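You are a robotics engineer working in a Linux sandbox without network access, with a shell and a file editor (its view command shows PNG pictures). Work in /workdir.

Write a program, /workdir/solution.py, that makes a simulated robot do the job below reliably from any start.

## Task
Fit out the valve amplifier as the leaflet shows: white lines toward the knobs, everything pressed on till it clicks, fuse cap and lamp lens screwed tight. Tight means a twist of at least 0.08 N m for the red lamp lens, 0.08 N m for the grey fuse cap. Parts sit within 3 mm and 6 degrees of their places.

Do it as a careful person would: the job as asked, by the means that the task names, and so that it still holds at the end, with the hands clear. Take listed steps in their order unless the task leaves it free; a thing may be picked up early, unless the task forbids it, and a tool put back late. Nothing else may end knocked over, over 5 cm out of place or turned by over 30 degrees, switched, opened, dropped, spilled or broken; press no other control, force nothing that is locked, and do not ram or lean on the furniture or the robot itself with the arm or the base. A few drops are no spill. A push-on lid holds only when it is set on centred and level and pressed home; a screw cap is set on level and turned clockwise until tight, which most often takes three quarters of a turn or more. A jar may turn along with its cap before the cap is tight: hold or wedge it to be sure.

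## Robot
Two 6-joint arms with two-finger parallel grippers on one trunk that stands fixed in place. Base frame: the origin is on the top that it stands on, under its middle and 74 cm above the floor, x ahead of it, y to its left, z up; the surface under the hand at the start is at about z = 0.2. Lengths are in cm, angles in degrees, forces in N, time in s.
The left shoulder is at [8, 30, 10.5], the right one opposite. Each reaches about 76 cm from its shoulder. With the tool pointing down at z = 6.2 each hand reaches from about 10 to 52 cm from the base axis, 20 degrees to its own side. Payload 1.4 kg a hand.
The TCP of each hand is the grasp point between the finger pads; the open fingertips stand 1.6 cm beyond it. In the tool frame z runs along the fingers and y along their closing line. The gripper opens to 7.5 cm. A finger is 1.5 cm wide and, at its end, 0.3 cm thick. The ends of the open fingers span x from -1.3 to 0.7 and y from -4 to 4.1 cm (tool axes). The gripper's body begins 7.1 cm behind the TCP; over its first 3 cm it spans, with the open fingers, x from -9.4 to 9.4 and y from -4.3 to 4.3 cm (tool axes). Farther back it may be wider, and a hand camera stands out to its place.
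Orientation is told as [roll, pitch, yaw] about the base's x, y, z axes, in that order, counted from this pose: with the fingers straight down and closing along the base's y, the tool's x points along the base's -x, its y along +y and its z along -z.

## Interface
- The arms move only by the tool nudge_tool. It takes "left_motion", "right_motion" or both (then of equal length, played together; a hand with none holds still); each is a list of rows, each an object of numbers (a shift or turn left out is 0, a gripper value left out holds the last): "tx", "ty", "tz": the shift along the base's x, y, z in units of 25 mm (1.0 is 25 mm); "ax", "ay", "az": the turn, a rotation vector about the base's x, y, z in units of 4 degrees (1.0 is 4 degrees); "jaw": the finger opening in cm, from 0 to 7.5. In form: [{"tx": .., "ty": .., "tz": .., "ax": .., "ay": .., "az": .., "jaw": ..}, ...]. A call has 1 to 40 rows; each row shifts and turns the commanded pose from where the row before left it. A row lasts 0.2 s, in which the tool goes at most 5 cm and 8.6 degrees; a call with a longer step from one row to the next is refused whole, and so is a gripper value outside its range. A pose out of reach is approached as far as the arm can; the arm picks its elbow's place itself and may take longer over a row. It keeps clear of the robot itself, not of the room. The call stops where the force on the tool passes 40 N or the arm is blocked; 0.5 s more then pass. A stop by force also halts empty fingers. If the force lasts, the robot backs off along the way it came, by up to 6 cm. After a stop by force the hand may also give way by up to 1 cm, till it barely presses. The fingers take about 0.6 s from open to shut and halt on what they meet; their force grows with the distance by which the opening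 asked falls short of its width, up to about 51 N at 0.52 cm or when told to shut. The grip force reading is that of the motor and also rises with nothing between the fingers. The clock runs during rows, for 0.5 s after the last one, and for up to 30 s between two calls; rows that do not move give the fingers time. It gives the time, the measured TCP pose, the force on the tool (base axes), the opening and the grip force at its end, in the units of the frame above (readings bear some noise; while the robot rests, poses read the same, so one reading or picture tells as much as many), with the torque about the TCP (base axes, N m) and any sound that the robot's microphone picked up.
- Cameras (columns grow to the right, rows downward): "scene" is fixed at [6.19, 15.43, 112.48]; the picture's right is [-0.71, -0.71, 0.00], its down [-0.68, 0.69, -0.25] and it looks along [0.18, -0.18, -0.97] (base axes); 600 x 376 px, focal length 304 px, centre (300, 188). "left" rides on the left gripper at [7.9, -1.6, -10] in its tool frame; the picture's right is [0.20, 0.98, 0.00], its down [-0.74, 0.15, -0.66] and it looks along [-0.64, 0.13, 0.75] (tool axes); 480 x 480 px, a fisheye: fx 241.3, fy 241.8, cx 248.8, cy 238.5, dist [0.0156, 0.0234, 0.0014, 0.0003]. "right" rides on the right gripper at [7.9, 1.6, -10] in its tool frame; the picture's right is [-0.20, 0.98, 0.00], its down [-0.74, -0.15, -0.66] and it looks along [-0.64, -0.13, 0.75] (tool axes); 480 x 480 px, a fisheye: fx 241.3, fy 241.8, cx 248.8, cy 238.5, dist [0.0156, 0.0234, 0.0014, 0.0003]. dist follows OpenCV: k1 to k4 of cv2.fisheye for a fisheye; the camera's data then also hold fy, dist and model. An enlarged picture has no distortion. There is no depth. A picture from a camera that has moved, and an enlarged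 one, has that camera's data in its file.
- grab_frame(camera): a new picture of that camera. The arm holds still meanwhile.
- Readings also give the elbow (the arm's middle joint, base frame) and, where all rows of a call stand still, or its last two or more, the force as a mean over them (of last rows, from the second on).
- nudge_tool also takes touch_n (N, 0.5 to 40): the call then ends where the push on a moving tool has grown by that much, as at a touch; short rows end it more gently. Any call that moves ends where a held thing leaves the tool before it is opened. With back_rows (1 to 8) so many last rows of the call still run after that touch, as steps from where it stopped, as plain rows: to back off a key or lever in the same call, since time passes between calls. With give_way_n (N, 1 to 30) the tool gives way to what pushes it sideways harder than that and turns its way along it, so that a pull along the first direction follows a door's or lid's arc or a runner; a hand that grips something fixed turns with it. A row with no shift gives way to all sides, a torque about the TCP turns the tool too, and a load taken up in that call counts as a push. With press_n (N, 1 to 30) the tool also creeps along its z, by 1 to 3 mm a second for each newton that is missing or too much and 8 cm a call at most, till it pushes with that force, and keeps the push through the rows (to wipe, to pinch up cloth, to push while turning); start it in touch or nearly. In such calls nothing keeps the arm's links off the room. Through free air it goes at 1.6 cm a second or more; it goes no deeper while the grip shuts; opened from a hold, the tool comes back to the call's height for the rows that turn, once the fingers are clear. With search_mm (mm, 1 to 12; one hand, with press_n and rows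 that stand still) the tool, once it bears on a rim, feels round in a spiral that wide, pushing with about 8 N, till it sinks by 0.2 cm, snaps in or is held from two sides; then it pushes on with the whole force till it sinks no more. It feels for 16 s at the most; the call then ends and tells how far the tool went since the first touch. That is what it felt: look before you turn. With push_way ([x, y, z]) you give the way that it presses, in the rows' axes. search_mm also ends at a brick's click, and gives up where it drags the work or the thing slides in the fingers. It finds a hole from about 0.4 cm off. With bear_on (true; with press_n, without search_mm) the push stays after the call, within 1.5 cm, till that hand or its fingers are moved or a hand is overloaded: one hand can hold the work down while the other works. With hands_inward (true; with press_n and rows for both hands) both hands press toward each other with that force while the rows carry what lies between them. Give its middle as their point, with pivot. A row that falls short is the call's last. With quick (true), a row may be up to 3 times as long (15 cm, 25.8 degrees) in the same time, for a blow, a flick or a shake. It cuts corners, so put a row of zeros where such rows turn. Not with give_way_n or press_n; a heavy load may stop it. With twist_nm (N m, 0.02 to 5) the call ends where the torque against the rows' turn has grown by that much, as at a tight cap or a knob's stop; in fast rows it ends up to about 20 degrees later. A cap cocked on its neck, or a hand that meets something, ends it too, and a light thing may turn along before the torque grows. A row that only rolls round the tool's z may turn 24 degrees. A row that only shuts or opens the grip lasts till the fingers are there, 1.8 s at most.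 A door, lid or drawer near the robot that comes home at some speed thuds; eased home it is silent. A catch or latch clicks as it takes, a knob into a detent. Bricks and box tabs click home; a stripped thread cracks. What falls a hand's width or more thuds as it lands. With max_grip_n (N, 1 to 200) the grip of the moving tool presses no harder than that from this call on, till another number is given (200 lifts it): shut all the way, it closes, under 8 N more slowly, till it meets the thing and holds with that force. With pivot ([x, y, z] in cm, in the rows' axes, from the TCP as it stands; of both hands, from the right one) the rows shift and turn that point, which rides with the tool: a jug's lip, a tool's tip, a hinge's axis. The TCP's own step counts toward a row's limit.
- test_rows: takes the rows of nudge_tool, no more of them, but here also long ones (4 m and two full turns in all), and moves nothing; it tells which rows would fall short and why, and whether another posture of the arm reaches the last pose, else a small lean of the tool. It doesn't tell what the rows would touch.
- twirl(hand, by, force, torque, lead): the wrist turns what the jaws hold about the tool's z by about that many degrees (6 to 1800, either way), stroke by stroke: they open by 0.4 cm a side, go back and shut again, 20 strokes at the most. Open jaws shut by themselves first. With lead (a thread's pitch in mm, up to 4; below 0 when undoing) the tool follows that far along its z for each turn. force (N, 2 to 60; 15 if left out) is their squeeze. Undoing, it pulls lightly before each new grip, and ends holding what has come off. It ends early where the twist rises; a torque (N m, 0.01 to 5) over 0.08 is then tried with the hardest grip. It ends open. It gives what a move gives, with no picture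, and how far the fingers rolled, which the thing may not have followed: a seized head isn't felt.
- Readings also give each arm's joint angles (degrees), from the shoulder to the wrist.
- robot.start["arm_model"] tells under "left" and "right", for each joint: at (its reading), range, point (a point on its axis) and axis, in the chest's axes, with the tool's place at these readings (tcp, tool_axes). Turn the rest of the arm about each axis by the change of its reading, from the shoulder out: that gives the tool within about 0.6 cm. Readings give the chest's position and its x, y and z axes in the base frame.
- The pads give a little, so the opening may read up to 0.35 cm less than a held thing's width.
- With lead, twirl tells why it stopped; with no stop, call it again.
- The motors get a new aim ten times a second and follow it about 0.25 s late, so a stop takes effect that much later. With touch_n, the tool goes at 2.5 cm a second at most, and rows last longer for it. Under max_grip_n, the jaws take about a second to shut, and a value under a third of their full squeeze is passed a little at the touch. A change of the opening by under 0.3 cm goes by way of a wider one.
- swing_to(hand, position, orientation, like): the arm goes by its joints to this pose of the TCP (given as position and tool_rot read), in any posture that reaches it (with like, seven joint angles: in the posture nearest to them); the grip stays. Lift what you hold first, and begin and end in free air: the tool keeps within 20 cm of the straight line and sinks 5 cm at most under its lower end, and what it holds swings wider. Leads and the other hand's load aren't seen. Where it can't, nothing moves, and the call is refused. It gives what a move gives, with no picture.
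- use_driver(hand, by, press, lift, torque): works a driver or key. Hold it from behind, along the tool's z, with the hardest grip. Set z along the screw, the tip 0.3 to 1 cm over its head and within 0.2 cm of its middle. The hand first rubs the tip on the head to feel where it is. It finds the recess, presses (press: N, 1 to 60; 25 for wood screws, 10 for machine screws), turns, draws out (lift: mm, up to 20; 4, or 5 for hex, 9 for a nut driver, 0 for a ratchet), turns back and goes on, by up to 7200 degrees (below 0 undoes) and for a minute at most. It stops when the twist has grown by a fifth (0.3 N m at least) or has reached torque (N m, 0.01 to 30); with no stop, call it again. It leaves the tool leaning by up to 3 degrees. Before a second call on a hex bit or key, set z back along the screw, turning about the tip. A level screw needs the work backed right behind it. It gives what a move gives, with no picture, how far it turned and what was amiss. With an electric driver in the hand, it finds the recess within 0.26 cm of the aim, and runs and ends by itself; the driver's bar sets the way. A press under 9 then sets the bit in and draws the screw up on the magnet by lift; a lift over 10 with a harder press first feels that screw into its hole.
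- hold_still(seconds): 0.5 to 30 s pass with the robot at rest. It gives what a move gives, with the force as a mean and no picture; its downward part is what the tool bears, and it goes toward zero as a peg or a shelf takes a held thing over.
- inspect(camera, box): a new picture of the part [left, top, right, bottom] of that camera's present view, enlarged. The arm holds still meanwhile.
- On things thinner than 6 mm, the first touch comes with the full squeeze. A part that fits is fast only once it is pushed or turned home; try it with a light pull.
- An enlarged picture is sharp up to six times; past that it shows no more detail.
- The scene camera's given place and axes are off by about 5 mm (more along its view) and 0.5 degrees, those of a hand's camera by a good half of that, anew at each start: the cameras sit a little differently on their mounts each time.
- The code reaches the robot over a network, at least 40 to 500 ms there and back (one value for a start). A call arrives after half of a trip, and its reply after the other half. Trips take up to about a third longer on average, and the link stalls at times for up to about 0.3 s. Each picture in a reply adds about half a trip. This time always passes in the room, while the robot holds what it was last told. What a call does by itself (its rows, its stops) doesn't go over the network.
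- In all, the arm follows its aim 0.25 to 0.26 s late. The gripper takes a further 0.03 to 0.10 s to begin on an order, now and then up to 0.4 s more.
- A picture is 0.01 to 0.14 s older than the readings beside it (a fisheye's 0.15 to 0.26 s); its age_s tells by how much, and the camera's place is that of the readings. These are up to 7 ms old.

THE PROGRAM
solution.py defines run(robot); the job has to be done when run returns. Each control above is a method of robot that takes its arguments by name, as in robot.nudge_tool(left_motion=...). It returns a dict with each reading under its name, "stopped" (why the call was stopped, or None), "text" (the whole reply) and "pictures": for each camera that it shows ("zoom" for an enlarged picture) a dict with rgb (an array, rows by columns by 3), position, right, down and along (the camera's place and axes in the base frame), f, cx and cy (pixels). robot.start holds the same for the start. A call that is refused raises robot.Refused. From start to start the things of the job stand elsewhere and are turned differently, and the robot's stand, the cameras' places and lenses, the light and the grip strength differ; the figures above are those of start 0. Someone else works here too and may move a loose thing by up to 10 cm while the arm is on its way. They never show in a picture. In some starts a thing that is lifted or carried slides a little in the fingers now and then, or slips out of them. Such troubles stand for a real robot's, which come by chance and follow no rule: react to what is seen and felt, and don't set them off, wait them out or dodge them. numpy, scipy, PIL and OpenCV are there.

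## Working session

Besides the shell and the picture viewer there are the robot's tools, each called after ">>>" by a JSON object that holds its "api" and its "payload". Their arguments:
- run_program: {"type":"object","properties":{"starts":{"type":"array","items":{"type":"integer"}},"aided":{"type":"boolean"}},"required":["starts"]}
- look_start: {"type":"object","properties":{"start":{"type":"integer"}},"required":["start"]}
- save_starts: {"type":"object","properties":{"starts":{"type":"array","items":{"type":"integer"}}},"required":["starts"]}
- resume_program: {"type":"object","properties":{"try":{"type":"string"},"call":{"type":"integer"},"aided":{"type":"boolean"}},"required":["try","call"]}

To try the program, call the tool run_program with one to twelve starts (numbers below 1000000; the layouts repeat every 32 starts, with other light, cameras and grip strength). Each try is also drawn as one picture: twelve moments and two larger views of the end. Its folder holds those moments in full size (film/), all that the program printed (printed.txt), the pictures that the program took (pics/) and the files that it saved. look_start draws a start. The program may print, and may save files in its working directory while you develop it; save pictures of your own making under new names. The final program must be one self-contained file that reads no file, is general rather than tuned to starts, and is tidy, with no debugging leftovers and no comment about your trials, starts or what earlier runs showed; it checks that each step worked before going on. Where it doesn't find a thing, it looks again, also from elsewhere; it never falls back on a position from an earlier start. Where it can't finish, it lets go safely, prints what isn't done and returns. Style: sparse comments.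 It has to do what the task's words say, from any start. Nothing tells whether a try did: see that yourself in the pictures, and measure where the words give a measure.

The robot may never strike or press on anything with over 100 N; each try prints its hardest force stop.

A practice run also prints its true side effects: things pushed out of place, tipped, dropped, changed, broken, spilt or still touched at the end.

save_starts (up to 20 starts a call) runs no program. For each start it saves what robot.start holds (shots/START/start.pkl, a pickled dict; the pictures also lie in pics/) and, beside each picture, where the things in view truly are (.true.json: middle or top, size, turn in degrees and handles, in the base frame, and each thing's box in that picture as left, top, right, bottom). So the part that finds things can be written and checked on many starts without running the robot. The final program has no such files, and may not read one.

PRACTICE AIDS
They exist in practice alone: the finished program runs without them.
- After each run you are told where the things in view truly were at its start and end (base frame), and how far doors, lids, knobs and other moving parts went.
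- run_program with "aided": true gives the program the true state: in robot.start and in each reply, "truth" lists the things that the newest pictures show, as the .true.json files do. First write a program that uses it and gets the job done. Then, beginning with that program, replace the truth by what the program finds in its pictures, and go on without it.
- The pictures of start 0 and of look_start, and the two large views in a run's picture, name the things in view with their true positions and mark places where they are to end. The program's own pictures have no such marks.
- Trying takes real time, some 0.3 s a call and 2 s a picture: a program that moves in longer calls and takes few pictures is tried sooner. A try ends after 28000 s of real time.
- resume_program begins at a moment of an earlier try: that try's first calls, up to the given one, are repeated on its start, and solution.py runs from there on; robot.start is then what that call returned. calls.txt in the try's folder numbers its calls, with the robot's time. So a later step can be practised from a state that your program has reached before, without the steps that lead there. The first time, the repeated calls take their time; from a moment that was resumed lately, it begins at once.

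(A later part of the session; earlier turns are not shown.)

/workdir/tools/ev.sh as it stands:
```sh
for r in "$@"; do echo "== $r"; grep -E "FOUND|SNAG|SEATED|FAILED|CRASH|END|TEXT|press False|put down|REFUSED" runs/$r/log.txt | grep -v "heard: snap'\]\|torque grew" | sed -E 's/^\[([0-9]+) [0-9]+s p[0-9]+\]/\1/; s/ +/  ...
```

```bash
cd /workdir; cat src/job.py
```

```text
class Hold:
    """A part in a hand, and its pose in the tool frame."""

    def __init__(self, arm, part, T):
        self.arm, self.part, self.width = arm, part, arm.gap
        self.update(T)

    def update(self, T):
        self.held = inv(self.arm.tool) @ T
        balls = self.part.kind.balls
        self.arm.load = np.c_[apply(self.held, balls[:, :3]), balls[:, 3]]

    @property
    def T(self):
        return self.arm.tool @ self.held

    def tool_for(self, T):
        return T @ inv(self.held)

    def line_up(self, T, slack):
        return self.arm.home_in(self.tool_for(T), self.held[:3, 3], slack)

    def measure(self, views):
        """Finds how the part sits in the fingers; tells whether its white line showed."""
        kind, guess = self.part.kind, self.T
        pad = pose(p=apply(inv(self.held), PAD))
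        fits = []
        for shift, turn, reaches in ((0.3, 3, (0.8, 0.3, 0.1)), (0.8, 10, (2.0, 0.8, 0.3, 0.1))):
            known = near(guess @ pad, shift, turn)
            fits.append(align(kind.shape, views, guess, lambda T: known(T @ pad), reaches, 0.1))
            if fits[-1][1] > 0.44:
                break
        T, _, shifts = max(fits, key=lambda fit: fit[1])
        T, lined = self.part.find_line([settled(*each) for each in zip(views, shifts)], T)
        self.update(T)
        return lined


class Job(Scout):
    """Fits the parts one after another."""

    hold = None

    def grip(self, arm, part, T, width):
        """Shuts the fingers on a part that is at the pose T."""
        arm.wait(4, 0, max_grip_n=200)
        if not 0.7 * width[0] - 0.1 < arm.gap < width[1] + 0.25:
            return None
        centre = apply(inv(arm.tool) @ T, apply(inv(T) @ arm.tool, PAD)[2] * UP)
        return Hold(arm, part, pose(p=-centre[1] * arm.tool[:3, 1]) @ T)

    def pick(self, part, arm, G, jaw):
        kind = part.kind
        part.tried.append(part.T @ G)
        self.reach(arm, arm.joints_for(backed(part.T @ G, kind.standoff))[0], jaw)
        arm.wait()
        view = self.look(arm, part.middle, 0.45 * kind.length + 2)
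        view.doubt = 0.5
        proof, T, shifts = prove(kind, part.T, [view], at_rest(kind, part.T, 0.05, 0.05, 0.5), 1.5)
        if proof < GONE and in_view(kind, part.T, view) > 0.4 and np.linalg.norm(part.middle - part.missed) > 0.8:
            part.missed = part.middle
            raise Gone(part)
        T = part.T if proof < GONE else pose(p=shifts[0]) @ T
        spare = jaw / 2 - kind.radius
        arm.home_in(backed(T @ G, kind.standoff), PAD, (0.4 * spare, 0.6, 3, 3), 6)
        arm.vet(arm.lead(np.r_[arm.line(arm.tool, T @ G, 0.8), arm.line(T @ G, raised(T @ G, 3.0), 0.6)]))
        self.way_out = arm, arm.tool
        arm.glide(T @ G, min(0.8, spare))
        arm.home_in(T @ G, PAD, (0.12, 0.15, 2, 2.5), 8)
        self.hold = self.grip(arm, part, T, (2 * min(kind.radius, 1.4), 2 * kind.radius))
        if not self.hold:
            arm.wait(3, jaw)
            raise Gone(part)
        snapped = part.berth and part.berth.hold == "click"
        part.T, part.berth, self.way_out = None, None, None
        self.lift(3.0, (10, 14, 18) if snapped else (0, 4))
        part.tried.pop()

    def lift(self, height, pulls=(0, 4, 8)):
        arm = self.hold.arm
        goal = raised(arm.tool, height)
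        for pull in pulls:
            q = arm.line(arm.tool, goal, 0.6)
            arm.follow(arm.lead(q) + arm.yielding(PAD, pull * UP))
            arm.anchor()
            if arm.tool[2, 3] > goal[2, 3] - min(1.2, height / 2) or arm.gap < self.hold.width / 2:
                return
        raise Snag("the %s does not come up" % self.hold.part.kind.name)

    def let_go(self, jaw, berth=None, seat=None):
        hold, arm = self.hold, self.hold.arm
        hold.part.T, hold.part.berth = seat if berth else grounded(hold.part.kind, hold.T), berth
        arm.wait(3, jaw)
        arm.load, self.hold = NO_LOAD, None
        self.way_out = arm, backed(arm.tool, hold.part.kind.standoff - 0.5)
        self.withdraw()

    def withdraw(self):
        """Takes the open fingers off a part, if they are about one."""
        if self.way_out:
            (arm, T), self.way_out = self.way_out, None
            arm.anchor()
            arm.glide(T, 0.8)

    def review(self):
        """Looks at the held part with the hand's own camera; tells whether it points as was thought."""
        hold, before, length = self.hold, self.hold.held, self.hold.part.kind.length
        hold.arm.wait()
        hold.measure([self.look(hold.arm, apply(hold.T, length / 2 * UP), 0.45 * length + 2)])
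        return before[:3, 2] @ hold.held[:3, 2] > 0.998

    def put_down(self, rests):
        hold, arm, kind = self.hold, self.hold.arm, self.hold.part.kind
        for _ in range(2):
            cost, T = self.plan_rest(arm, hold.part, inv(hold.held), rests)
            if cost == np.inf:
                raise Snag("no place to put the %s down" % kind.name)
            self.reach(arm, arm.joints_for(raised(T, 3.0))[0])
            if self.review():
                break
        arm.home_in(raised(T, 3.0), PAD, (0.6, 1.0, 1.2, 4), 8)
        arm.glide(raised(T, -0.5), 0.35)
        arm.relax()
        self.let_go(2 * kind.radius + 1.6)

    def aimed_views(self, berth, views):
        """Adds to the views of the held part one of the other hand, and sets each right by the berth's mark."""
        hold, arm = self.hold, self.hold.arm
        kind, other, T = hold.part.kind, self.other(arm), hold.T
        stem = berth.place + np.arange(8)[:, None] * UP
        screens = [s for s in self.things() if s.distance(stem).min() > 0.2]
        tip = berth.T[:3, 3] + berth.entry * UP
        if not views:
            views.append(self.look(arm, apply(T, (0.35 * min(kind.length, 8) - 0.5) * UP), 0.3 * min(kind.length, 8) + 2.2))
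        sides = spin(2, np.flatnonzero(hold.part.unseen)[::6])[:, :, 0] @ T[:3, :3].T

        def dislike(way):
            level = unit(way * (1, 1, 0))
            cost = 3 * np.abs(way[:, 2] - 0.5) + 5 * (level @ unit((views[-1].eye - tip) * (1, 1, 0))) ** 2
            if len(sides):
                cost -= 5 * len(views) * (level @ sides.T > 0.6).mean(1)
            elif kind.line and unit((views[0].eye - tip) * (1, 1, 0)) @ T[:3, 0] < 0.55:
                cost += 3 * (level @ T[:3, 0] < 0.55)
            return cost
        watcher, q = self.viewpoint([other], np.array([tip, tip + min(kind.length, 3) * UP]), dislike, screens)
        if watcher:
            self.go(other, q)
            other.wait()
            views.append(self.look(other, apply(T, 0.3 * kind.length * UP), 0.35 * kind.length + 2.5))
        for view in views:
            if view.doubt > 0.25:
                own = view.screens[len(self.fixed):] + screens
                view.screens, view.doubt, mark = own + hold.part.solids(T), 0.001, pose(p=berth.place)
                aside, reach = (0.15, 0.6) if berth.kind else (0.4, 1.0)
                seen, share, _ = align(berth.mark, [view], mark, near(mark, (aside, aside, 0.15), 0.01), (reach, 0.3, 0.1), 0.1)
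                view.screens, view.doubt = own, 0.2
                if share > 0.4:
                    view.T, view.doubt = pose(p=berth.place - seen[:3, 3]) @ view.T, 0.02
        return views

    def plan_seat(self):
        """Where to set the held part, its own berth or a hole of the rack, and the pose; None if it is held too awkwardly."""
        hold, best = self.hold, (np.inf, None, None)
        detour = np.abs(wrap(TURNS - heading(hold.T))) / 300
        for berth, onward in hold.part.seats.items():
            onward = onward + detour + 0.5 * (np.linalg.norm((hold.T - berth.T)[:2, 3]) > 2)
            if onward.min() < best[0]:
                seats = turned(berth.T, TURNS)
                cost = self.place_costs(hold.arm, hold.part, berth, hold.tool_for(seats)) + onward
                if cost.min() < best[0]:
                    best = cost.min(), berth, seats[cost.argmin()]
        return best[1:]

    def offer(self):
        """Brings the held part just over its seat, by sight; gives what plan_seat gives."""
        hold, arm, part = self.hold, self.hold.arm, self.hold.part
        berth, seat = self.plan_seat()
        for _ in range(7):
            if not berth:
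                return None, None
            miss = difference(hold.T, raised(seat, berth.entry + 0.7))
            if np.linalg.norm(miss[:3]) > 2 or np.linalg.norm(miss[3:]) > 12:
                if self.room(arm, arm.q[None])[0] < 1:
                    self.lift(1.0)
                self.reach(arm, arm.joints_for(hold.tool_for(raised(seat, berth.entry + 1.5)))[0])
            hold.line_up(raised(seat, berth.entry + 0.7), (0.2, 0.2, 2, 2))
            views, before, guessed = [], hold.T, part.unseen.any()
            lined = hold.measure(self.aimed_views(berth, views))
            if berth.kind and not lined or sum(view.doubt < 0.1 for view in views) < (1 if berth.kind else 2):
                hold.measure(self.aimed_views(berth, views))
            change = difference(before, hold.T)
            steady = np.linalg.norm(change[:3]) < 0.5 and np.linalg.norm(change[3:5]) < 6
            if steady and berth.kind and abs(change[5]) < 6 and not part.unseen.any():
                return berth, seat
            if steady and not berth.kind and guessed == part.unseen.any():
                return berth, pose(frame(UP, spin(2, change[5]) @ seat[:3, 0]), seat[:3, 3])
            berth, seat = self.plan_seat()
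        raise Snag("the %s does not come into line" % part.kind.name)

    def press(self, berth, seat):
        """Sets the held part in and presses it home; tells whether it went."""
        hold, arm = self.hold, self.hold.arm
        foot, clicks = hold.held[:3, 3], arm.clicks

        def height():
            return hold.T[2, 3] - seat[2, 3]
        for rim in berth.rims:
            if height() > rim + 2:
                arm.glide(hold.tool_for(raised(seat, rim + 0.6)), 0.5)
            slack = (0.1, 0.25, 1.5, 5) if berth.kind is CAN else (0.05, 0.2, 1.5, 1.3 if berth.mark is SOCKET else 5)
            hold.line_up(raised(seat, rim + 0.45), slack)
            arm.dip(foot, height() - rim + (1.0 if rim > 4 else 0.55))
        snaps = berth.hold == "click"
        for force in (2, 3, 4, 6, 8, 10, 12, 14) if snaps else (2, 3, 4, 4.2, 4.4, 4.6, 4.8, 5):
            before = height()
            if arm.clicks > clicks or not snaps and before < 0.05:
                break
            if not arm.push(hold.tool_for(raised(seat, max(before - 0.3, -0.5))), foot, -force * UP):
                raise Snag("the %s arm was stopped" % arm.hand)
            if force > 4 and height() > before - 0.08 and (not snaps or height() > rim - (0.15 if berth.kind is CAN else 0.45)):
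                break
        if not berth.kind and height() > 0.3:
            arm.feel_about()
        arm.relax()
        return arm.clicks > clicks if snaps else height() < 0.35

    def insert(self):
        """Sets the held part in its berth or in the rack, or else puts it down to be grasped anew."""
        hold, arm, part = self.hold, self.hold.arm, self.hold.part
        for _ in range(4):
            berth, seat = self.offer()
            if not berth:
                return self.put_down(self.rests(part, ALL_PLACES))
            if self.press(berth, seat):
                break
            part.tried.append(hold.tool_for(seat))
            self.lift(seat[2, 3] + berth.entry + 1.2 - hold.T[2, 3])
        else:
            raise Snag("the %s does not go on" % part.kind.name)
        part.fitted = bool(berth.kind) and berth.hold != "screw"
        part.racked.append((berth, heading(seat)))
        self.let_go(2 * part.kind.radius + 1.3, berth, seat)
        part.fitted = part.fitted and self.check(arm, part)

    def check(self, arm, part):
        """Whether the pictures agree that the white line of a part that has clicked home faces the knobs."""
        kind = part.kind
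        if not kind.line:
            return True
        arm.wait()
        views = [self.look(each, part.middle, 0.45 * kind.length + 1.5) for each in self.arms
                 if each is arm or each.faces(each.tool[None], part.middle[None]).all()]
        T, _, shifts = align(kind.shape, views, part.T, near(part.T, (0.02, 0.02, 0.1), 0.3), (0.8, 0.3, 0.1), 0.1)
        turn, _ = white_line(kind, [settled(*each) for each in zip(views, shifts)], T)
        if turn is None or not 4.5 < abs(turn) < 20:
            return True
        part.T = part.T @ pose(spin(2, turn))
        return False

    def screw(self, part):
        """Turns a cap on, stroke by stroke, till it stops the wrist at once twice running."""
        arm, poses = self.plan_strokes(part, part.berth)
        jaw, turn, stops = 2 * part.kind.radius + 1.6, 0, 0
        self.park(self.other(arm))
        self.reach(arm, arm.joints_for(raised(poses[0], 2.0))[0], jaw)
        for _ in range(30):
            T = raised(poses, -0.3 * min(turn / 720, 1))
            q = arm.joints_for(T)[0]
            self.way_out = arm, raised(T[0], 3.0)
            arm.glide(T[0], 0.4)
            arm.home_in(T[0], PAD, (0.12, 0.15, 2, 3), 8)
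            arm.wait(4, 0, max_grip_n=200)
            if abs(arm.gap - 2 * part.kind.radius) > 0.35:
                arm.wait(3, jaw)
                raise Snag("the fingers missed the " + part.kind.name) if turn else Gone(part)
            ran = arm.sweep(q, 2.0, twist_nm=0.18 if stops else 0.12)
            at = int(np.abs(q - arm.q).sum(1).argmin())
            turn, stops = turn + 5 * at, 0 if ran else stops + 1 if at <= 3 else 1
            self.way_out = arm, raised(T[at], 3.0)
            arm.wait(2, jaw)
            if stops >= 3 and turn > 360 or stops >= 5:
                part.fitted = True
                return self.withdraw()
            arm.anchor()
            arm.sweep(np.r_[[arm.q], arm.joints_for(raised(T[at::-1], 0.7))[0]], 0.0)
        raise Snag("the %s does not get tight" % part.kind.name)

    def choose(self, berth):
        """The part to be fitted on a berth next."""
        spare = [part for part in self.parts if part.kind is berth.kind and not part.fitted]
        for _ in range(3):
            if all(part.T is None for part in spare):
                self.search()
        spare = [part for part in spare if part.berth] or [part for part in spare if part.T is not None]
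        if not spare:
            raise Stuck("no %s is to be seen" % berth.kind.name)
        for part in spare:
            self.aim_for(part, berth)
        return min(spare, key=lambda each: self.plan(each)[0][0] + 2 * len(each.tried)) if len(spare) > 1 else spare[0]

    def fetch(self, part):
        """Takes a part in hand, or first brings it to a better place."""
        if not part.berth or part.unseen.any():
            self.study(part)
        (cost, *grasp), rests = self.plan(part)
        if cost == np.inf:
            if sum(overlap(part.kind, part.T, *dud) for dud in self.duds) > 2:
                raise Stuck("neither hand can get at the " + part.kind.name)
            self.duds += ((part.kind, part.T),)
            raise Gone(part)
        self.pick(part, *grasp)
        if rests:
            self.put_down(rests)

    def cramped(self, part):
        """Whether a small part stands where the fingers have little or no room."""
        if part.T is None or part.kind.length > 3 or part.rakes > 3:
            return False
        if part.rakes or part.kind is BIG_KNOB or min(np.linalg.norm((part.middle - arm.shoulder)[:2]) for arm in self.arms) > 14:
            return in_gap(part.middle)
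        self.aim_for(part, berth_of(part.kind))
        return self.plan_grasp(part)[0] > 99

    def rake(self, part):
        """Slides a small part into the open with the rim of a can."""
        self.set_aside()
        self.study(part)
        trails = self.trails(part)
        can = self.plan_rake(trails)
        if can:
            self.fetch(can)
        part.rakes += not can
        if not self.hold:
            return
        hold, arm = self.hold, self.hold.arm
        part.rakes += 1
        self.aim_for(can, berth_of(CAN))
        self.review()
        G = turned(np.eye(4), TURNS) @ inv(hold.held)
        cost = np.array([self.trail_costs(can, trail, arm, G) for trail in trails])
        if cost.min() == np.inf:
            raise Snag("the can is held too awkwardly")
        k, turn = np.unravel_index(cost.argmin(), cost.shape)
        self.park(self.other(arm))
        self.slide(trails[k] @ G[turn])
        part.T = pose(p=hold.T[:3, 3])
        self.set_aside()
        raise Gone(part)

    def slide(self, trail):
        """Takes the held can along a trail of tool poses; if it lands on an edge, it is tried a little aside."""
        arm, foot = self.hold.arm, self.hold.held[:3, 3]
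        self.reach(arm, arm.joints_for(trail[0])[0])
        for aside in (0, 0.4, -0.4):
            top, within = pose(p=(aside, 0, 0)) @ trail[:2]
            arm.glide(top, 0.5)
            arm.home_in(top, foot, (0.12, 0.3, 2, 5), 8)
            arm.glide(within, 0.3)
            if arm.tool[2, 3] < within[2, 3] + 0.8:
                break
        else:
            trail = trail[:1]
        for T in trail[2:]:
            if not arm.glide(T, 0.4) or arm.home_in(T, foot, (0.4, 0.2, 3, 5), 3) > 8:
                break
        if arm.tool[2, 3] < trail[-1][2, 3] - 1:
            arm.anchor()
            arm.glide(pose(p=(arm.tool - trail[0])[:3, 3] * (0, 0.8, 0)) @ trail[0], 0.6)

    def recover(self, snag):
        """Gets back to a known state after a step that went wrong."""
        lost, fallen = snag.part if isinstance(snag, Gone) else None, False
        if self.hold:
            hold, arm = self.hold, self.hold.arm
            arm.wait(3)
            if arm.gap < hold.width / 2:
                lost, fallen, hold.part.T = hold.part, True, hold.T
                arm.load, self.hold = NO_LOAD, None
        if lost:
            place, fallen = lost.middle, fallen or bool(lost.berth)
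            lost.forget()
        self.withdraw()
        if lost:
            self.search(place, fallen)
        elif self.hold:
            self.park(self.other(self.hold.arm))

    def persist(self, step, done):
        """Repeats a step, recovering from what goes wrong, till it has done its work."""
        snag = None
        for _ in range(24):
            try:
                if snag:
                    self.recover(snag)
                if done():
                    return
                snag = None
                step()
            except Snag as trouble:
                snag = trouble
        if not done():
            raise Stuck(snag or "too many tries")

    def fit(self, berth):
        part = self.hold.part if self.hold else self.choose(berth)
        if not self.hold and not (part.berth is berth and berth.hold == "screw"):
            self.fetch(part)
        if self.hold:
            self.insert()
        if part.berth is berth and berth.hold == "screw":
            self.screw(part)

    def done(self, berth):
        return any(part.fitted and part.berth is berth for part in self.parts)

    def prepare(self):
        self.stand_clear()
        swings = [(0, 35), (135, 35), (45, 0)]
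        while not self.find_chassis():
            if not swings:
                raise Snag("the chassis is not to be seen")
            for arm in self.arms:
                arm.travel([arm.q, swung(arm, *swings[0])])
            swings.pop(0)
        self.find_rack()
        for arm in self.arms[::-1]:
            self.calibrate(arm)
            self.park(arm)
        for place in (None, np.array([GAP, 0, 0]), None):
            if any(part.T is None for part in self.parts):
                self.search(place, fallen=False)
        for part in self.parts:
            self.persist(lambda: self.rake(part), lambda: not self.cramped(part))
        self.empty_hand()

    def finish(self):
        """Puts down what is still in hand and takes both arms away."""
        for step in [self.withdraw, self.empty_hand] + [lambda arm=arm: self.park(arm) for arm in self.arms * 3]:
            try:
                step()
            except (Snag, Stuck, self.robot.Refused) as snag:
                print("While clearing away: %s" % snag)

    def empty_hand(self):
        self.persist(self.set_aside, lambda: not self.hold)

    def set_aside(self):
        if self.hold:
            self.hold.part.seats = {hole: cost for hole, cost in self.hold.part.seats.items() if not hole.kind}
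            self.insert()


def run(robot):
    job = Job(robot)
    try:
        job.prepare()
        for berth in LEAFLET:
            job.persist(lambda: job.fit(berth), lambda: job.done(berth))
    except (Snag, Stuck, robot.Refused) as snag:
        print("Stopped: %s" % snag)
    job.finish()
    for berth in LEAFLET:
        if not job.done(berth):
            print("Not done: %s on %s" % (berth.kind.name, berth.name))
```

```bash
cd /workdir; N=22 W=170 sh tools/ev.sh 033_start79 033_start84 033_start95 033_start93 033_start99
```

```text
== 033_start79
118 FOUND C[-5.0 38.7 1.8]L820.0 ERR[-1.5 .4 -.1] C[-24.7 23.0 4.5]0.0 ERR[-1.0 -.4 .0] r[22.0 28.5 4.0]0.0 ERR[-1.1 1.2 .1] r[-1.2 35.1 2.4]L-840.35 ERR[-1.5 .5 -.1] can
135 FOUND k[14.1 -23.0 1.1]0.0 ERR[.7 .9 -.1]
170 SEATED C [.4 -.8 .0] yaw -1.0 tilt 0 fitted True
232 SEATED C [.2 -.8 .0] yaw -1.0 tilt 0 fitted True
338 SEATED r [.7 -.6 .0] yaw -3.0 tilt 0 fitted True
362 put down r[-25.1 -43.4 2.4]L29
442 SEATED r [.6 -.6 .0] yaw -1.0 tilt 0 fitted True
477 SEATED can [.7 -.6 .0] yaw tilt 0 fitted True
505 SEATED can [.6 -.6 .0] yaw tilt 0 fitted True
578 SEATED B [.3 -.5 .0] yaw -2.0 tilt 0 fitted True
719 SNAG the big brown valve is not where it was @ persist:2309 <lambda>:2537 fit:2318 fetch:2215 study:1909
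747 FOUND B?
793 FOUND B?
832 FOUND B?
880 FOUND B?
880 FAILED 7 no big brown valve is to be seen
914 SEATED T [-.1 -.5 .0] yaw -2.0 tilt 0 fitted True
953 SEATED f [-.1 -.3 .0] yaw tilt 0 fitted True
989 SEATED lens [.2 -.3 .0] yaw tilt 0 fitted False
1124 SEATED cap [.0 -.3 .0] yaw tilt 0 fitted False
1204 SEATED K [.7 -.3 .0] yaw tilt 0 fitted True
1239 SEATED k [.5 -.3 .0] yaw tilt 0 fitted True
== 033_start84
121 FOUND B[15.6 24.7 1.8]L-1360.0 ERR[-4.3 -4.5 -.2]
178 put down can[-17.2 -6.4 4.3]
178 SNAG the red lamp lens is not where it was @ persist:2309 <lambda>:2344 rake:2259
190 FOUND
478 SNAG the big brown valve is not where it was @ persist:2309 <lambda>:2537 fit:2318 fetch:2222 pick:1973
507 FOUND B?
546 FOUND B?
587 FOUND B?
632 FOUND B?
632 FAILED 7 no big brown valve is to be seen
666  stopped in row 10 (left hand): it sank and bears again, or is held from two sides
762 SEATED f [.0 -.1 .0] yaw tilt 0 fitted True
798 SEATED lens [.0 .0 .0] yaw tilt 0 fitted False
878 SEATED cap [.0 .0 .0] yaw tilt 0 fitted False
930 SNAG the big cream knob is not where it was @ persist:2309 <lambda>:2537 fit:2318 fetch:2222 pick:1973
955 FOUND B?
1015 SEATED k [.0 -.1 .0] yaw tilt 0 fitted True
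1044 END ['B'] cpu99 real2645
== 033_start95
121 FOUND r?
147 FOUND r?
187 FOUND r?
271 put down r[-21.2 24.4 1.6]L-119
308 put down r[-21.5 18.1 1.6]L29
338  stopped in row 10 (left hand): it sank and bears again, or is held from two sides
423 FOUND r?
456 FOUND r?
489 FOUND r?
489 FAILED 3 no small red valve is to be seen
569 put down B[-21.2 20.3 2.1]L30
602  stopped in row 10 (left hand): it sank and bears again, or is held from two sides
688 put down T[-20.9 23.8 1.8]L0
828 SEATED lens [.0 .0 .0] yaw tilt 0 fitted False
963 SEATED cap [.0 .0 .0] yaw tilt 0 fitted False
1070 SEATED k [.0 -.1 .0] yaw tilt 0 fitted True
1098 END ['r', 'can'] cpu94 real3707
== 033_start93
186 FOUND r? can? can? f? cap? K? k? k?
237 FOUND r? can? can? cap? K? k? k?
312 FOUND r? can? can? cap? K[-3.3 44.1 1.1]0.0 ERR[-6.8 77.2 -.1] k? k?
491 FOUND can? cap? k? k?
625 FOUND can? cap? k? k?
690 FOUND can[4.0 44.2 1.8]L-930.0 ERR[3.2 31.6 -8.7] cap? k? k?
698 SNAG the screening can is not where it was @ persist:2309 <lambda>:2537 fit:2318 fetch:2222 pick:1973
732 FOUND can? cap? k? k?
795 FOUND can? cap? k? k?
861 FOUND cap? k? k?
867 SNAG the screening can is not where it was @ persist:2309 <lambda>:2537 fit:2318 fetch:2222 pick:1973
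906 FOUND can? cap? k? k?
964 FOUND can? cap? k? k?
1008 FOUND can? cap? k? k?
1068 FOUND can? cap? k? k?
1068 FAILED 5 no screening can is to be seen
1076 SNAG the big brown valve is not where it was @ persist:2309 <lambda>:2537 fit:2318 fetch:2222 pick:1973
1101 FOUND can? cap? k? k?
1152 put down B[-25.3 12.3 2.1]L0
1195  None ['the left tool went since the first touch: [-0.44, -0.48, -0.08]']
1197 press False dip:1.02 2:1.01 3:1.0 4:0.94 4:0.94
1241  stopped in row 10 (left hand): it sank and bears again, or is held from two sides
== 033_start99
112 FOUND
315 TEXT test_rows None ['left hand would fall short: row 6, 7 (row 6: the arm would meet the other arm; short by 0.5 cm and 0.0 degrees; another posture of the arm reach
316  None ['left hand : row 12 (row 12: the arm would meet the other arm; short by 0.3 cm and 0.0 degrees)']
317  None ['left hand : row 1 (row 1: the arm would meet the other arm; short by 4.2 cm and 2.0 degrees)']
317 SNAG the left arm was stopped @ persist:2309 <lambda>:2537 fit:2318 fetch:2222 pick:1980 home_in:872 pulse:854
331  None ["right hand : row 1 (row 1: the arm would meet the robot's body; short by 0.6 cm and 2.0 degrees)"]
331 SNAG the right arm was stopped @ persist:2309 <lambda>:2537 fit:2318 fetch:2222 pick:1980 home_in:872 pulse:854
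341 TEXT test_rows None ['left hand would fall short: row 7 (row 7: the arm would meet the other arm; short by 0.7 cm and 0.0 degrees; another posture of the arm reaches 
342  None ['left hand : row 12 (row 12: the arm would meet the other arm; short by 0.4 cm and 0.0 degrees)']
343  None ['left hand : row 1 (row 1: the arm would meet the other arm; short by 4.5 cm and 2.0 degrees)']
343 SNAG the left arm was stopped @ persist:2309 <lambda>:2537 fit:2318 fetch:2222 pick:1980 home_in:872 pulse:854
349 TEXT test_rows None ["right hand would fall short: row 12 (row 12: the arm would meet the robot's body; short by 1.5 cm and 5.0 degrees; no clear posture reaches the 
349 SNAG the right arm would come too near the robot's body @ persist:2309 <lambda>:2537 fit:2318 fetch:2222 pick:1966 reach:1577 go:1416 travel:819 vet:768
356 TEXT test_rows None ['left hand would fall short: row 5, 6 (row 5: the arm would meet the other arm; short by 0.5 cm and 0.0 degrees; another posture of the arm reach
357  None ['left hand : row 12 (row 12: the arm would meet the other arm; short by 0.4 cm and 0.0 degrees)']
358  None ['left hand : row 1 (row 1: the arm would meet the other arm; short by 4.6 cm and 2.0 degrees)']
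358 SNAG the left arm was stopped @ persist:2309 <lambda>:2537 fit:2318 fetch:2222 pick:1980 home_in:872 pulse:854
369 TEXT test_rows None ['left hand would fall short: row 6 (row 6: the arm would meet the other arm; short by 0.7 cm and 0.0 degrees; another posture of the arm reaches 
370  None ['left hand : row 12 (row 12: the arm would meet the other arm; short by 0.4 cm and 0.0 degrees)']
371  None ['left hand : row 1 (row 1: the arm would meet the other arm; short by 4.3 cm and 2.0 degrees)']
371 SNAG the left arm was stopped @ persist:2309 <lambda>:2537 fit:2318 fetch:2222 pick:1980 home_in:872 pulse:854
377 TEXT test_rows None ["right hand would fall short: row 9 (row 9: the arm would meet the robot's body; short by 0.4 cm and 1.0 degrees; no clear posture reaches the la
```

```bash
cd /workdir; cat src/plan.py src/scout.py
```

```text
TURNS = np.arange(-180, 180, 10.0)
TILTS = np.array([-70, -60, -50, -40, -25, -10, 0, 10, 15, 20, 30, 40, 45, 50, 55, 60, 65, 70.0])
OPENINGS = ((2.4, 0.0), (1.3, 1.0), (0.7, 2.5))  # how much wider than a part the fingers open, and what that costs
FRONT_PLACES = lattice((-23, 4, 0), (2, 32), 2.0)[::2, ::2].reshape(-1, 3)
ALL_PLACES = lattice((-1, -2, MAT / 2), (24, 38), 4.0).reshape(-1, 3)
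SUMS = (np.arange(36)[:, None] + np.arange(36) + 18) % 36  # where the sum of two turns stands among the turns
REGRASP = 6.0


def turned(T, turns):
    """A pose turned about its own z axis by each of the angles."""
    return T @ np.array([pose(R) for R in spin(2, turns)])


def grasps(kind):
    """The grasps by which a part may be set in, by turn, tilt and height, and what each costs."""
    turn, tilt, grip = np.meshgrid(TURNS, TILTS, np.arange(len(kind.grips)), indexing="ij")
    return grasp_poses(turn, tilt, np.array(kind.grips)[grip]), np.abs(tilt - 20) / 30 + 2 * (tilt < -15) + 0.3 * grip


def in_gap(place):
    return abs(place[0] - GAP) < 2.5 and abs(place[1]) < 20.5


def rake_trail(start, end, lean):
    """Poses of a can that is set down, slid over the table and lifted; at first it leans ahead by so many degrees."""
    way, count = unit(end - start), math.ceil(np.linalg.norm(end - start) / 2)
    steps = ([(start + high * UP, lean + tip) for high, tip in (((7.2, 8), (4.8, 8)) if in_gap(start) else ((2.8, 0), (0.7, 0)))]
             + [(start + share * (end - start), lean * (1 - share)) for share in np.linspace(0, 1, count + 1)]
             + [(end - 0.5 * way + high * UP, 0) for high in (0, 2.8)])
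    return np.array([pose(rot(tip * np.cross(UP, way)), foot + (0.65 + 0.033 * tip) * UP) for foot, tip in steps])


class Planner(Station):
    """Chooses arms, grasps and viewpoints."""

    def obstacles(self, arm, part):
        other = self.other(arm)
        return self.things(part) + other.solids(5.5, other.parked)[:1] + other.solids(q=other.parked)[1:]

    def effort(self, arm, T, ways, solids, jaw):
        """What it costs to work at each of the tool poses T and to pass through those of the ways; inf if it can't be done."""
        q, margin = arm.joints_for(np.array([T] + ways))
        laden = len(arm.load) > 0
        margin = np.minimum(margin[0], margin.min(0) + 2)
        room = np.where(margin > 4 - 1.5 * laden, 2.0, -1.0)
        for each in q:
            ok = room > 0
            room[ok] = np.minimum(room[ok], self.room(arm, each[ok], solids, 2.0, jaw=jaw, load=NO_LOAD) + 0.15 * laden)
        ok, cost = room > 0, np.full(room.shape, np.inf)
        if ok.any():
            q = q[:, ok]
            body = np.min([arm.leeway(each, jaw=jaw, load=NO_LOAD) for each in q], 0, initial=5)
            cost[ok] = (np.maximum(20 - margin[ok], 0) / 12 + 2.5 * np.maximum(1.1 - room[ok], 0) ** 3 + 0.4 * (5 - body) ** 2
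                        + np.abs(q[0]) @ (0, 0, 0, 0, 1 / 60, 1 / 250) + np.maximum(np.abs(q[0, :, 0]) - 85, 0) / 8)
        return cost

    def pick_costs(self, arm, part, T, jaw):
        ok = (T[..., 2, 2] < -0.3) & (np.abs(T[..., 2, 1]) < 0.45)
        cost, T = np.full(ok.shape, np.inf), T[ok]
        ways = [backed(T, part.kind.standoff), raised(T, 3.0)]
        cost[ok] = self.effort(arm, T, ways, self.obstacles(arm, part), jaw) + 5 * np.abs(T[:, 2, 1]) + 3 * part.failures(T)
        return cost

    def place_costs(self, arm, part, berth, T):
        ways = [raised(T, berth.entry + 1.5), backed(T, part.kind.standoff - 0.5)]
        return self.effort(arm, T, ways, self.obstacles(arm, part), 2 * part.kind.radius + 1.2) + 1.5 * part.failures(T) ** 2

    def aim_for(self, part, berth):
        self.weigh(part, lambda arm, G: self.place_costs(arm, part, berth, berth.T @ G))
        part.seats = {berth: np.where((TURNS != 0) & bool(part.kind.line), np.inf, 0), **part.seats}

    def weigh(self, part, final_costs):
        """Works out what it costs to finish with a part: from each turn in a free hole of the rack, and from each grasp."""
        kind, (G, awkward), part.seats = part.kind, grasps(part.kind), {}
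        direct = {arm: final_costs(arm, G) + awkward for arm in self.arms}
        part.grasps = {arm: cost if kind.line else cost[SUMS].min(0) for arm, cost in direct.items()}
        for hole in self.rack if kind.line else []:
            if clearance(apply(hole.T, kind.balls[None, :, :3]), kind.balls[:, 3], self.loose(part))[0] > 1:
                there = {arm: self.place_costs(arm, part, hole, hole.T @ G)[SUMS] for arm in self.arms}
                onward = np.min([(there[arm] + direct[arm]).min((1, 2, 3)) for arm in self.arms], 0)
                again = sum(np.abs(wrap(TURNS - turn)) < 35 for each, turn in part.racked if each is hole)
                part.seats[hole] = onward = np.minimum(onward, 2 * REGRASP) + REGRASP * (1 + again)
                for arm in self.arms:
                    part.grasps[arm] = np.minimum(part.grasps[arm], (there[arm].T + onward).T.min(0) + awkward)

    def plan_grasp(self, part):
        """The cheapest way to take a part for setting it in: (cost, arm, tool pose in the part's frame, jaw)."""
        G, best = grasps(part.kind)[0], (np.inf, None, None, None)
        lines = np.r_[0, np.flatnonzero(part.unseen[::10])]
        for gap, extra in OPENINGS:
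            for arm in self.arms if best[0] > 2 + extra else []:
                jaw = 2 * part.kind.radius + gap
                total = self.pick_costs(arm, part, part.T @ G, jaw) + extra + np.mean([np.roll(part.grasps[arm], k, 0) for k in lines], 0)
                if total.min() < best[0]:
                    best = total.min(), arm, G.reshape(-1, 4, 4)[total.argmin()], jaw
        return best

    def rests(self, part, places):
        """Poses in which a part may be put down on the way, and the cost of taking it on from each."""
        kind, things, upright = part.kind, self.things(part), not part.kind.line
        turns = [np.eye(3)] if upright else spin(2, TURNS[::3]) @ spin(1, -90 + kind.slant)
        high = kind.length / 2 if upright else kind.radius - 0.03 * kind.slant
        P = np.array([pose(R, place + high * UP - R[:, 2] * kind.length / 2) for place in places for R in turns])
        P = P[clearance(np.array([apply(T, kind.balls[:, :3]) for T in P]), kind.balls[:, 3], things) > 2.5]
        onward = np.full(len(P), np.inf)
        for arm in self.arms:
            pick = self.pick_costs(arm, part, P[:, None, None] @ grasps(kind)[0][::6, :, 0], 2 * kind.radius + 2.4)
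            onward = np.minimum(onward, (pick.min(1) + part.grasps[arm][..., 0].mean(0)).min(1))
        return P, np.minimum(onward, 35)

    def plan_rest(self, arm, part, G, rests):
        """The cheapest tool pose for putting down a part that is held by the grasp G, and its cost."""
        turns = TURNS[::18 if part.kind.line else 1] - math.degrees(math.atan2(-G[0, 1], G[1, 1]))
        T = rests[0][:, None] @ turned(np.eye(4), turns) @ G
        cost = self.pick_costs(arm, part, T, 2 * part.kind.radius + 1.6) + rests[1][:, None]
        return (cost.min(), T.reshape(-1, 4, 4)[cost.argmin()]) if cost.size else (np.inf, None)

    def plan_relay(self, part, rests, shallow):
        """Like plan_grasp, for bringing a part to one of the rests first; the fingers stop so many cm short."""
        kind, best, step = part.kind, (np.inf, None, None, None), 5.0 if shallow else 10.0
        heights = kind.grips + (kind.length - 0.6,) if part.upright else np.linspace(0.22, 0.88, 7) * kind.length
        turn, tilt, height = np.meshgrid(np.arange(-180, 180, step), np.arange(-140, 141, step), heights, indexing="ij")
        G = backed(grasp_poses(turn, tilt, height), shallow)
        for arm in self.arms:
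            pick = np.array([self.pick_costs(arm, part, part.T @ G, 2 * kind.radius + gap) + extra for gap, extra in OPENINGS])
            pick += np.abs(height - kind.grips[0]) / 2.5 + 2 * (np.abs(height / kind.length - 0.54) > 0.3) + 4 * shallow
            for count, flat in enumerate(np.argsort(pick.min((0, 1)), axis=None)[:60]):
                j, k = np.unravel_index(flat, pick.shape[2:])
                wide, i = np.unravel_index(pick[..., j, k].argmin(), pick.shape[:2])
                cost = 1.5 * pick[wide, i, j, k] + 4
                if cost + count / 2 < best[0]:
                    cost += self.plan_rest(arm, part, G[i, j, k], rests)[0]
                    if cost < best[0]:
                        best = cost, arm, G[i, j, k], 2 * kind.radius + OPENINGS[wide][0]
        return best

    def plan(self, part):
        """What plan_grasp or plan_relay gives, whichever is cheaper; and for the latter, the rests."""
        best = self.plan_grasp(part), None
        for dear, places, shallows in ((15 if part.kind.line else 8, FRONT_PLACES, [0]), (25, ALL_PLACES, [0, 0.3, 0.6])):
            rests = None
            for shallow in shallows:
                if best[0][0] > dear + 25 * shallow and not part.berth:
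                    rests = rests or self.rests(part, places)
                    best = min(best, (self.plan_relay(part, rests, shallow), rests), key=lambda each: each[0][0])
        return best

    def trail_costs(self, can, trail, arm, G):
        T = [each @ G for each in trail]
        return self.effort(arm, T[2], T, self.obstacles(arm, can), 2 * CAN.radius)

    def trails(self, part):
        """Trails on which a can takes a small part into the open: from behind it in the gap, else set over it."""
        place = part.middle * (1, 1, 0)
        if in_gap(place):
            return [rake_trail(np.array([GAP, place[1] - (4.1 + lean / 40) * way, 0]), np.array([GAP, 21.5 * way, 0]), lean)
                    for way in (-1, 1) for lean in (6, 15, 24)]
        P, onward = self.rests(part, place + np.concatenate([far * spin(2, TURNS[::3])[:, :, 0] for far in (6, 9)]))
        trails = [rake_trail(place, T[:3, 3] * (1, 1, 0), 0) for T in P[np.argsort(onward)[:(onward < 7).sum()]]]
        return [trail for trail in trails if clearance(trail[:, None, :3, 3] + UP, np.ones(1), self.things(part)).min() > 1.2][:3]

    def plan_rake(self, trails):
        """The can with which one of the trails can be followed, if any."""
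        cans = [part for part in self.parts if part.kind is CAN and part.T is not None and not part.fitted and trails]
        for can in cans:
            self.weigh(can, lambda arm, G: np.min([self.trail_costs(can, trail, arm, G) for trail in trails], 0))
        costs = [self.plan(can)[0][0] for can in cans]
        return cans[np.argmin(costs)] if min(costs, default=np.inf) < 38 else None

    def plan_strokes(self, part, berth):
        """The arm and the tool poses, in clockwise order, of the longest stroke that turns a cap."""
        turn, tilt = np.meshgrid(np.arange(180, -180, -5.0), (0, 10, 15, 20, 25, 30, 40))
        T, best = berth.T @ grasp_poses(turn, tilt, np.array(part.kind.grips[0])), (6, None, None)
        for arm in self.arms:
            cost = self.effort(arm, raised(T, -0.25), [raised(T, 2.0)], self.obstacles(arm, part), 2 * part.kind.radius + 1.6)
            for row, poses in zip(cost, T):
                for limit in (1.5, 2.2, 3.0, 4.0):
                    edges = np.flatnonzero(np.diff(np.r_[0, row < limit, 0]))
                    for a, b in edges.reshape(-1, 2):
                        a, b = max(a, (a + b) // 2 - 15), min(b, (a + b) // 2 + 16)
                        worth = (b - a) * 4 / (1 + limit)
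                        if worth > best[0]:
                            best = worth, arm, poses[a:b]
        if best[1] is None:
            raise Snag("no room to turn the " + part.kind.name)
        return best[1:]

    def viewpoint(self, arms, points, dislike, screens):
        """The arm and posture from which to see the points; dislike rates the directions from them to the camera."""
        place, best = points.mean(0), (np.inf, None, None)
        for arm in arms:
            x, y, _ = place - arm.shoulder
            q = self.rng.uniform((-65, -40, 35, -80, -80, -110), (65, 80, 165, 82, 80, 110), (60000, 6))
            q[:, 0] += np.clip(math.degrees(math.atan2(y, x)), -70, 70)
            q[0] = arm.q
            T = arm.pose_at(q)
            eye = T[:, :3] @ arm.mount[:, 3]
            sight, far = (unit(place - eye)[:, None] @ T[:, :3, :3])[:, 0], np.linalg.norm(place - eye, axis=1)
            ok = (sight @ arm.mount[:3, 2] > 0.73) & (sight[:, 0] > -0.33) & (far > 19) & (far < 56) & (eye[:, 2] > place[2] + 5)
            q, eye = q[ok], eye[ok]
            cost = dislike(unit(eye - place)) + far[ok] / 22 + apart(q, arm.q) / 100
            for solid in screens + self.other(arm).solids(5.5, load=False):
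                for point in points:
                    cost[solid.hides(eye, point)] += 2.5
            order = np.argsort(cost)[:500]
            solids = self.things() + self.other(arm).solids() + [box((-45, -70, 0), (40, 70, 10))] + self.unknown
            order = order[self.room(arm, q[order], solids) > 3]
            order = order[self.room(arm, q[order], self.other(arm).solids()) > 5.5]
            if len(order) and cost[order[0]] < best[0]:
                best = cost[order[0]], arm, q[order[0]]
        return best[1:]


GONE = -0.12  # under this proof a part is taken not to be there


def settled(view, shift):
    """The view with its camera so moved that things no longer appear shifted."""
    view = copy.copy(view)
    view.T = pose(p=-shift) @ view.T
    return view


class Scout(Planner):
    """Finds the loose parts and keeps track of them."""

    duds = ()

    def close_up(self, part, T, views):
        """An enlarged picture of a part from a side that the views lack, or None."""
        kind, axis = part.kind, T[:3, 2]
        middle = apply(T, kind.length / 2 * UP)
        points = apply(T, np.outer((0.3, 0.6), kind.length * UP))
        sides = spin(2, np.flatnonzero(part.unseen)[::6])[:, :, 0] @ T[:3, :3].T

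        def dislike(way):
            cost = 3 * np.abs(way[:, 2] - (0.6 if axis[2] > 0.9 else 0.85))
            for view in views:
                cost += 6 * np.maximum(way @ unit(view.eye - middle) - 0.75, 0)
            if len(sides) and axis[2] > 0.9:
                cost -= 5 * (unit(way * (1, 1, 0)) @ sides.T > 0.6).mean(1)
            return cost
        arm, q = self.viewpoint(self.arms, points, dislike, [s for s in self.things(part) if s.distance(points).min() > 0])
        if arm is None:
            return None
        self.reach(arm, q)
        arm.wait()
        return self.look(arm, middle, 0.55 * kind.length + 2 + 2 * (part.T is None and axis[2] < 0.9))

    def identify(self, views, cells, fallen):
        """Gives poses to the missing parts that the views show among the cells."""
        def missing(kind):
            return [part for part in self.parts if part.kind is kind and part.T is None]

        def free(kind, T):
            top = apply(T, kind.balls[None, -1:, :3])
            return (clearance(top, np.zeros(1), [s for s in self.fixed + self.studs if s.high[2] > 5])[0] > -0.1
                    and not any(overlap(kind, T, part.kind, part.T) for part in self.parts if part.T is not None))
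        kinds = dict.fromkeys(part.kind for part in self.parts if part.T is None)
        wanted = [(kind, lying) for kind in kinds for lying in (False, True) if fallen or kind is not FUSE and (kind.line or not lying)]
        found = [(kind, *examine(kind, T, views)) for kind, T in propose(wanted, views, cells) if free(kind, T)]
        found += [(FUSE, 0.3, self.fuse_hole)] * (FUSE in kinds)
        found = [(kind, score * 0.4 ** sum(overlap(kind, T, *dud) for dud in self.duds if dud[0] is kind), T) for kind, score, T in found]
        looks = dict.fromkeys(kinds, 4)
        for kind, score, T in sorted(found, key=lambda each: each[0].doubt - each[1]):
            if not (missing(kind) and free(kind, T) and looks[kind]):
                continue
            part, T = missing(kind)[0], grounded(kind, T)
            if score - kind.doubt > 0.33:
                part.T = T
            elif score > 0.015:
                part.T = self.verify(part, T)
                if part.T is None:
                    looks[kind], self.duds = looks[kind] - 1, self.duds + ((kind, T),)

    def verify(self, part, T):
        """The pose of a part if near views show it about T, else None."""
        views, proof, seen = [], 0.0, None
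        while len(views) < 2 and abs(proof) < 0.07:
            view = self.close_up(part, T, views)
            if not view:
                break
            views.append(view)
            proof, seen, _ = scrutinise(part.kind, T, views)
        return seen if proof > 0 and max(in_view(part.kind, seen, view) for view in views) > 0.35 else None

    def search(self, place=None, fallen=True):
        """Looks for the missing parts: about a place, or all over the bench."""
        cells = work_area()
        cells = cells[apply(inv(self.arms[0].stand), cells)[:, 0] > 1]
        cells = cells[(clearance(cells[:, None], np.zeros(1), self.fixed) > -0.5) & (fallen | (cells[:, 2] < DECK))]
        if place is not None:
            cells = cells[np.argsort(np.linalg.norm((cells - place)[:, :2], axis=1))[:200]]
        for arm in self.arms:
            self.park(arm)
        self.unknown = [BLANKET]
        try:
            self.identify(self.survey(cells, 9 if place is None else 3), cells, fallen)
        finally:
            self.unknown = []

    def study(self, part):
        """Takes fresh pictures of a part for its exact pose and its white line."""
        kind, place = part.kind, part.middle
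        for arm in self.arms:
            if not (part.berth or in_sight(place[None], self.scene.eye, arm.solids()).all()):
                self.park(arm)
        views = [self.overlook(place, 0.55 * kind.length + 2)]
        views = [view for view in views if view.sees(apply(part.T, kind.balls[:, :3] + kind.radius * part.T[2, :3])).mean() > 0.7]
        enough = views and part.upright and not kind.line and kind is not FUSE
        proof = 0.0
        for look in range(3):
            view = None if enough and not look else self.close_up(part, part.T, views)
            views += [view] if view else []
            if not views:
                return
            proof, T, shifts = scrutinise(kind, part.T, views)
            if proof > GONE:
                unseen = part.unseen.sum()
                part.T, lined = part.find_line([settled(*each) for each in zip(views, shifts)], T)
                if lined or not part.upright or not 70 < part.unseen.sum() < unseen - 20:
                    return
            elif look:
                break
        if proof <= GONE:
            raise Gone(part)
```

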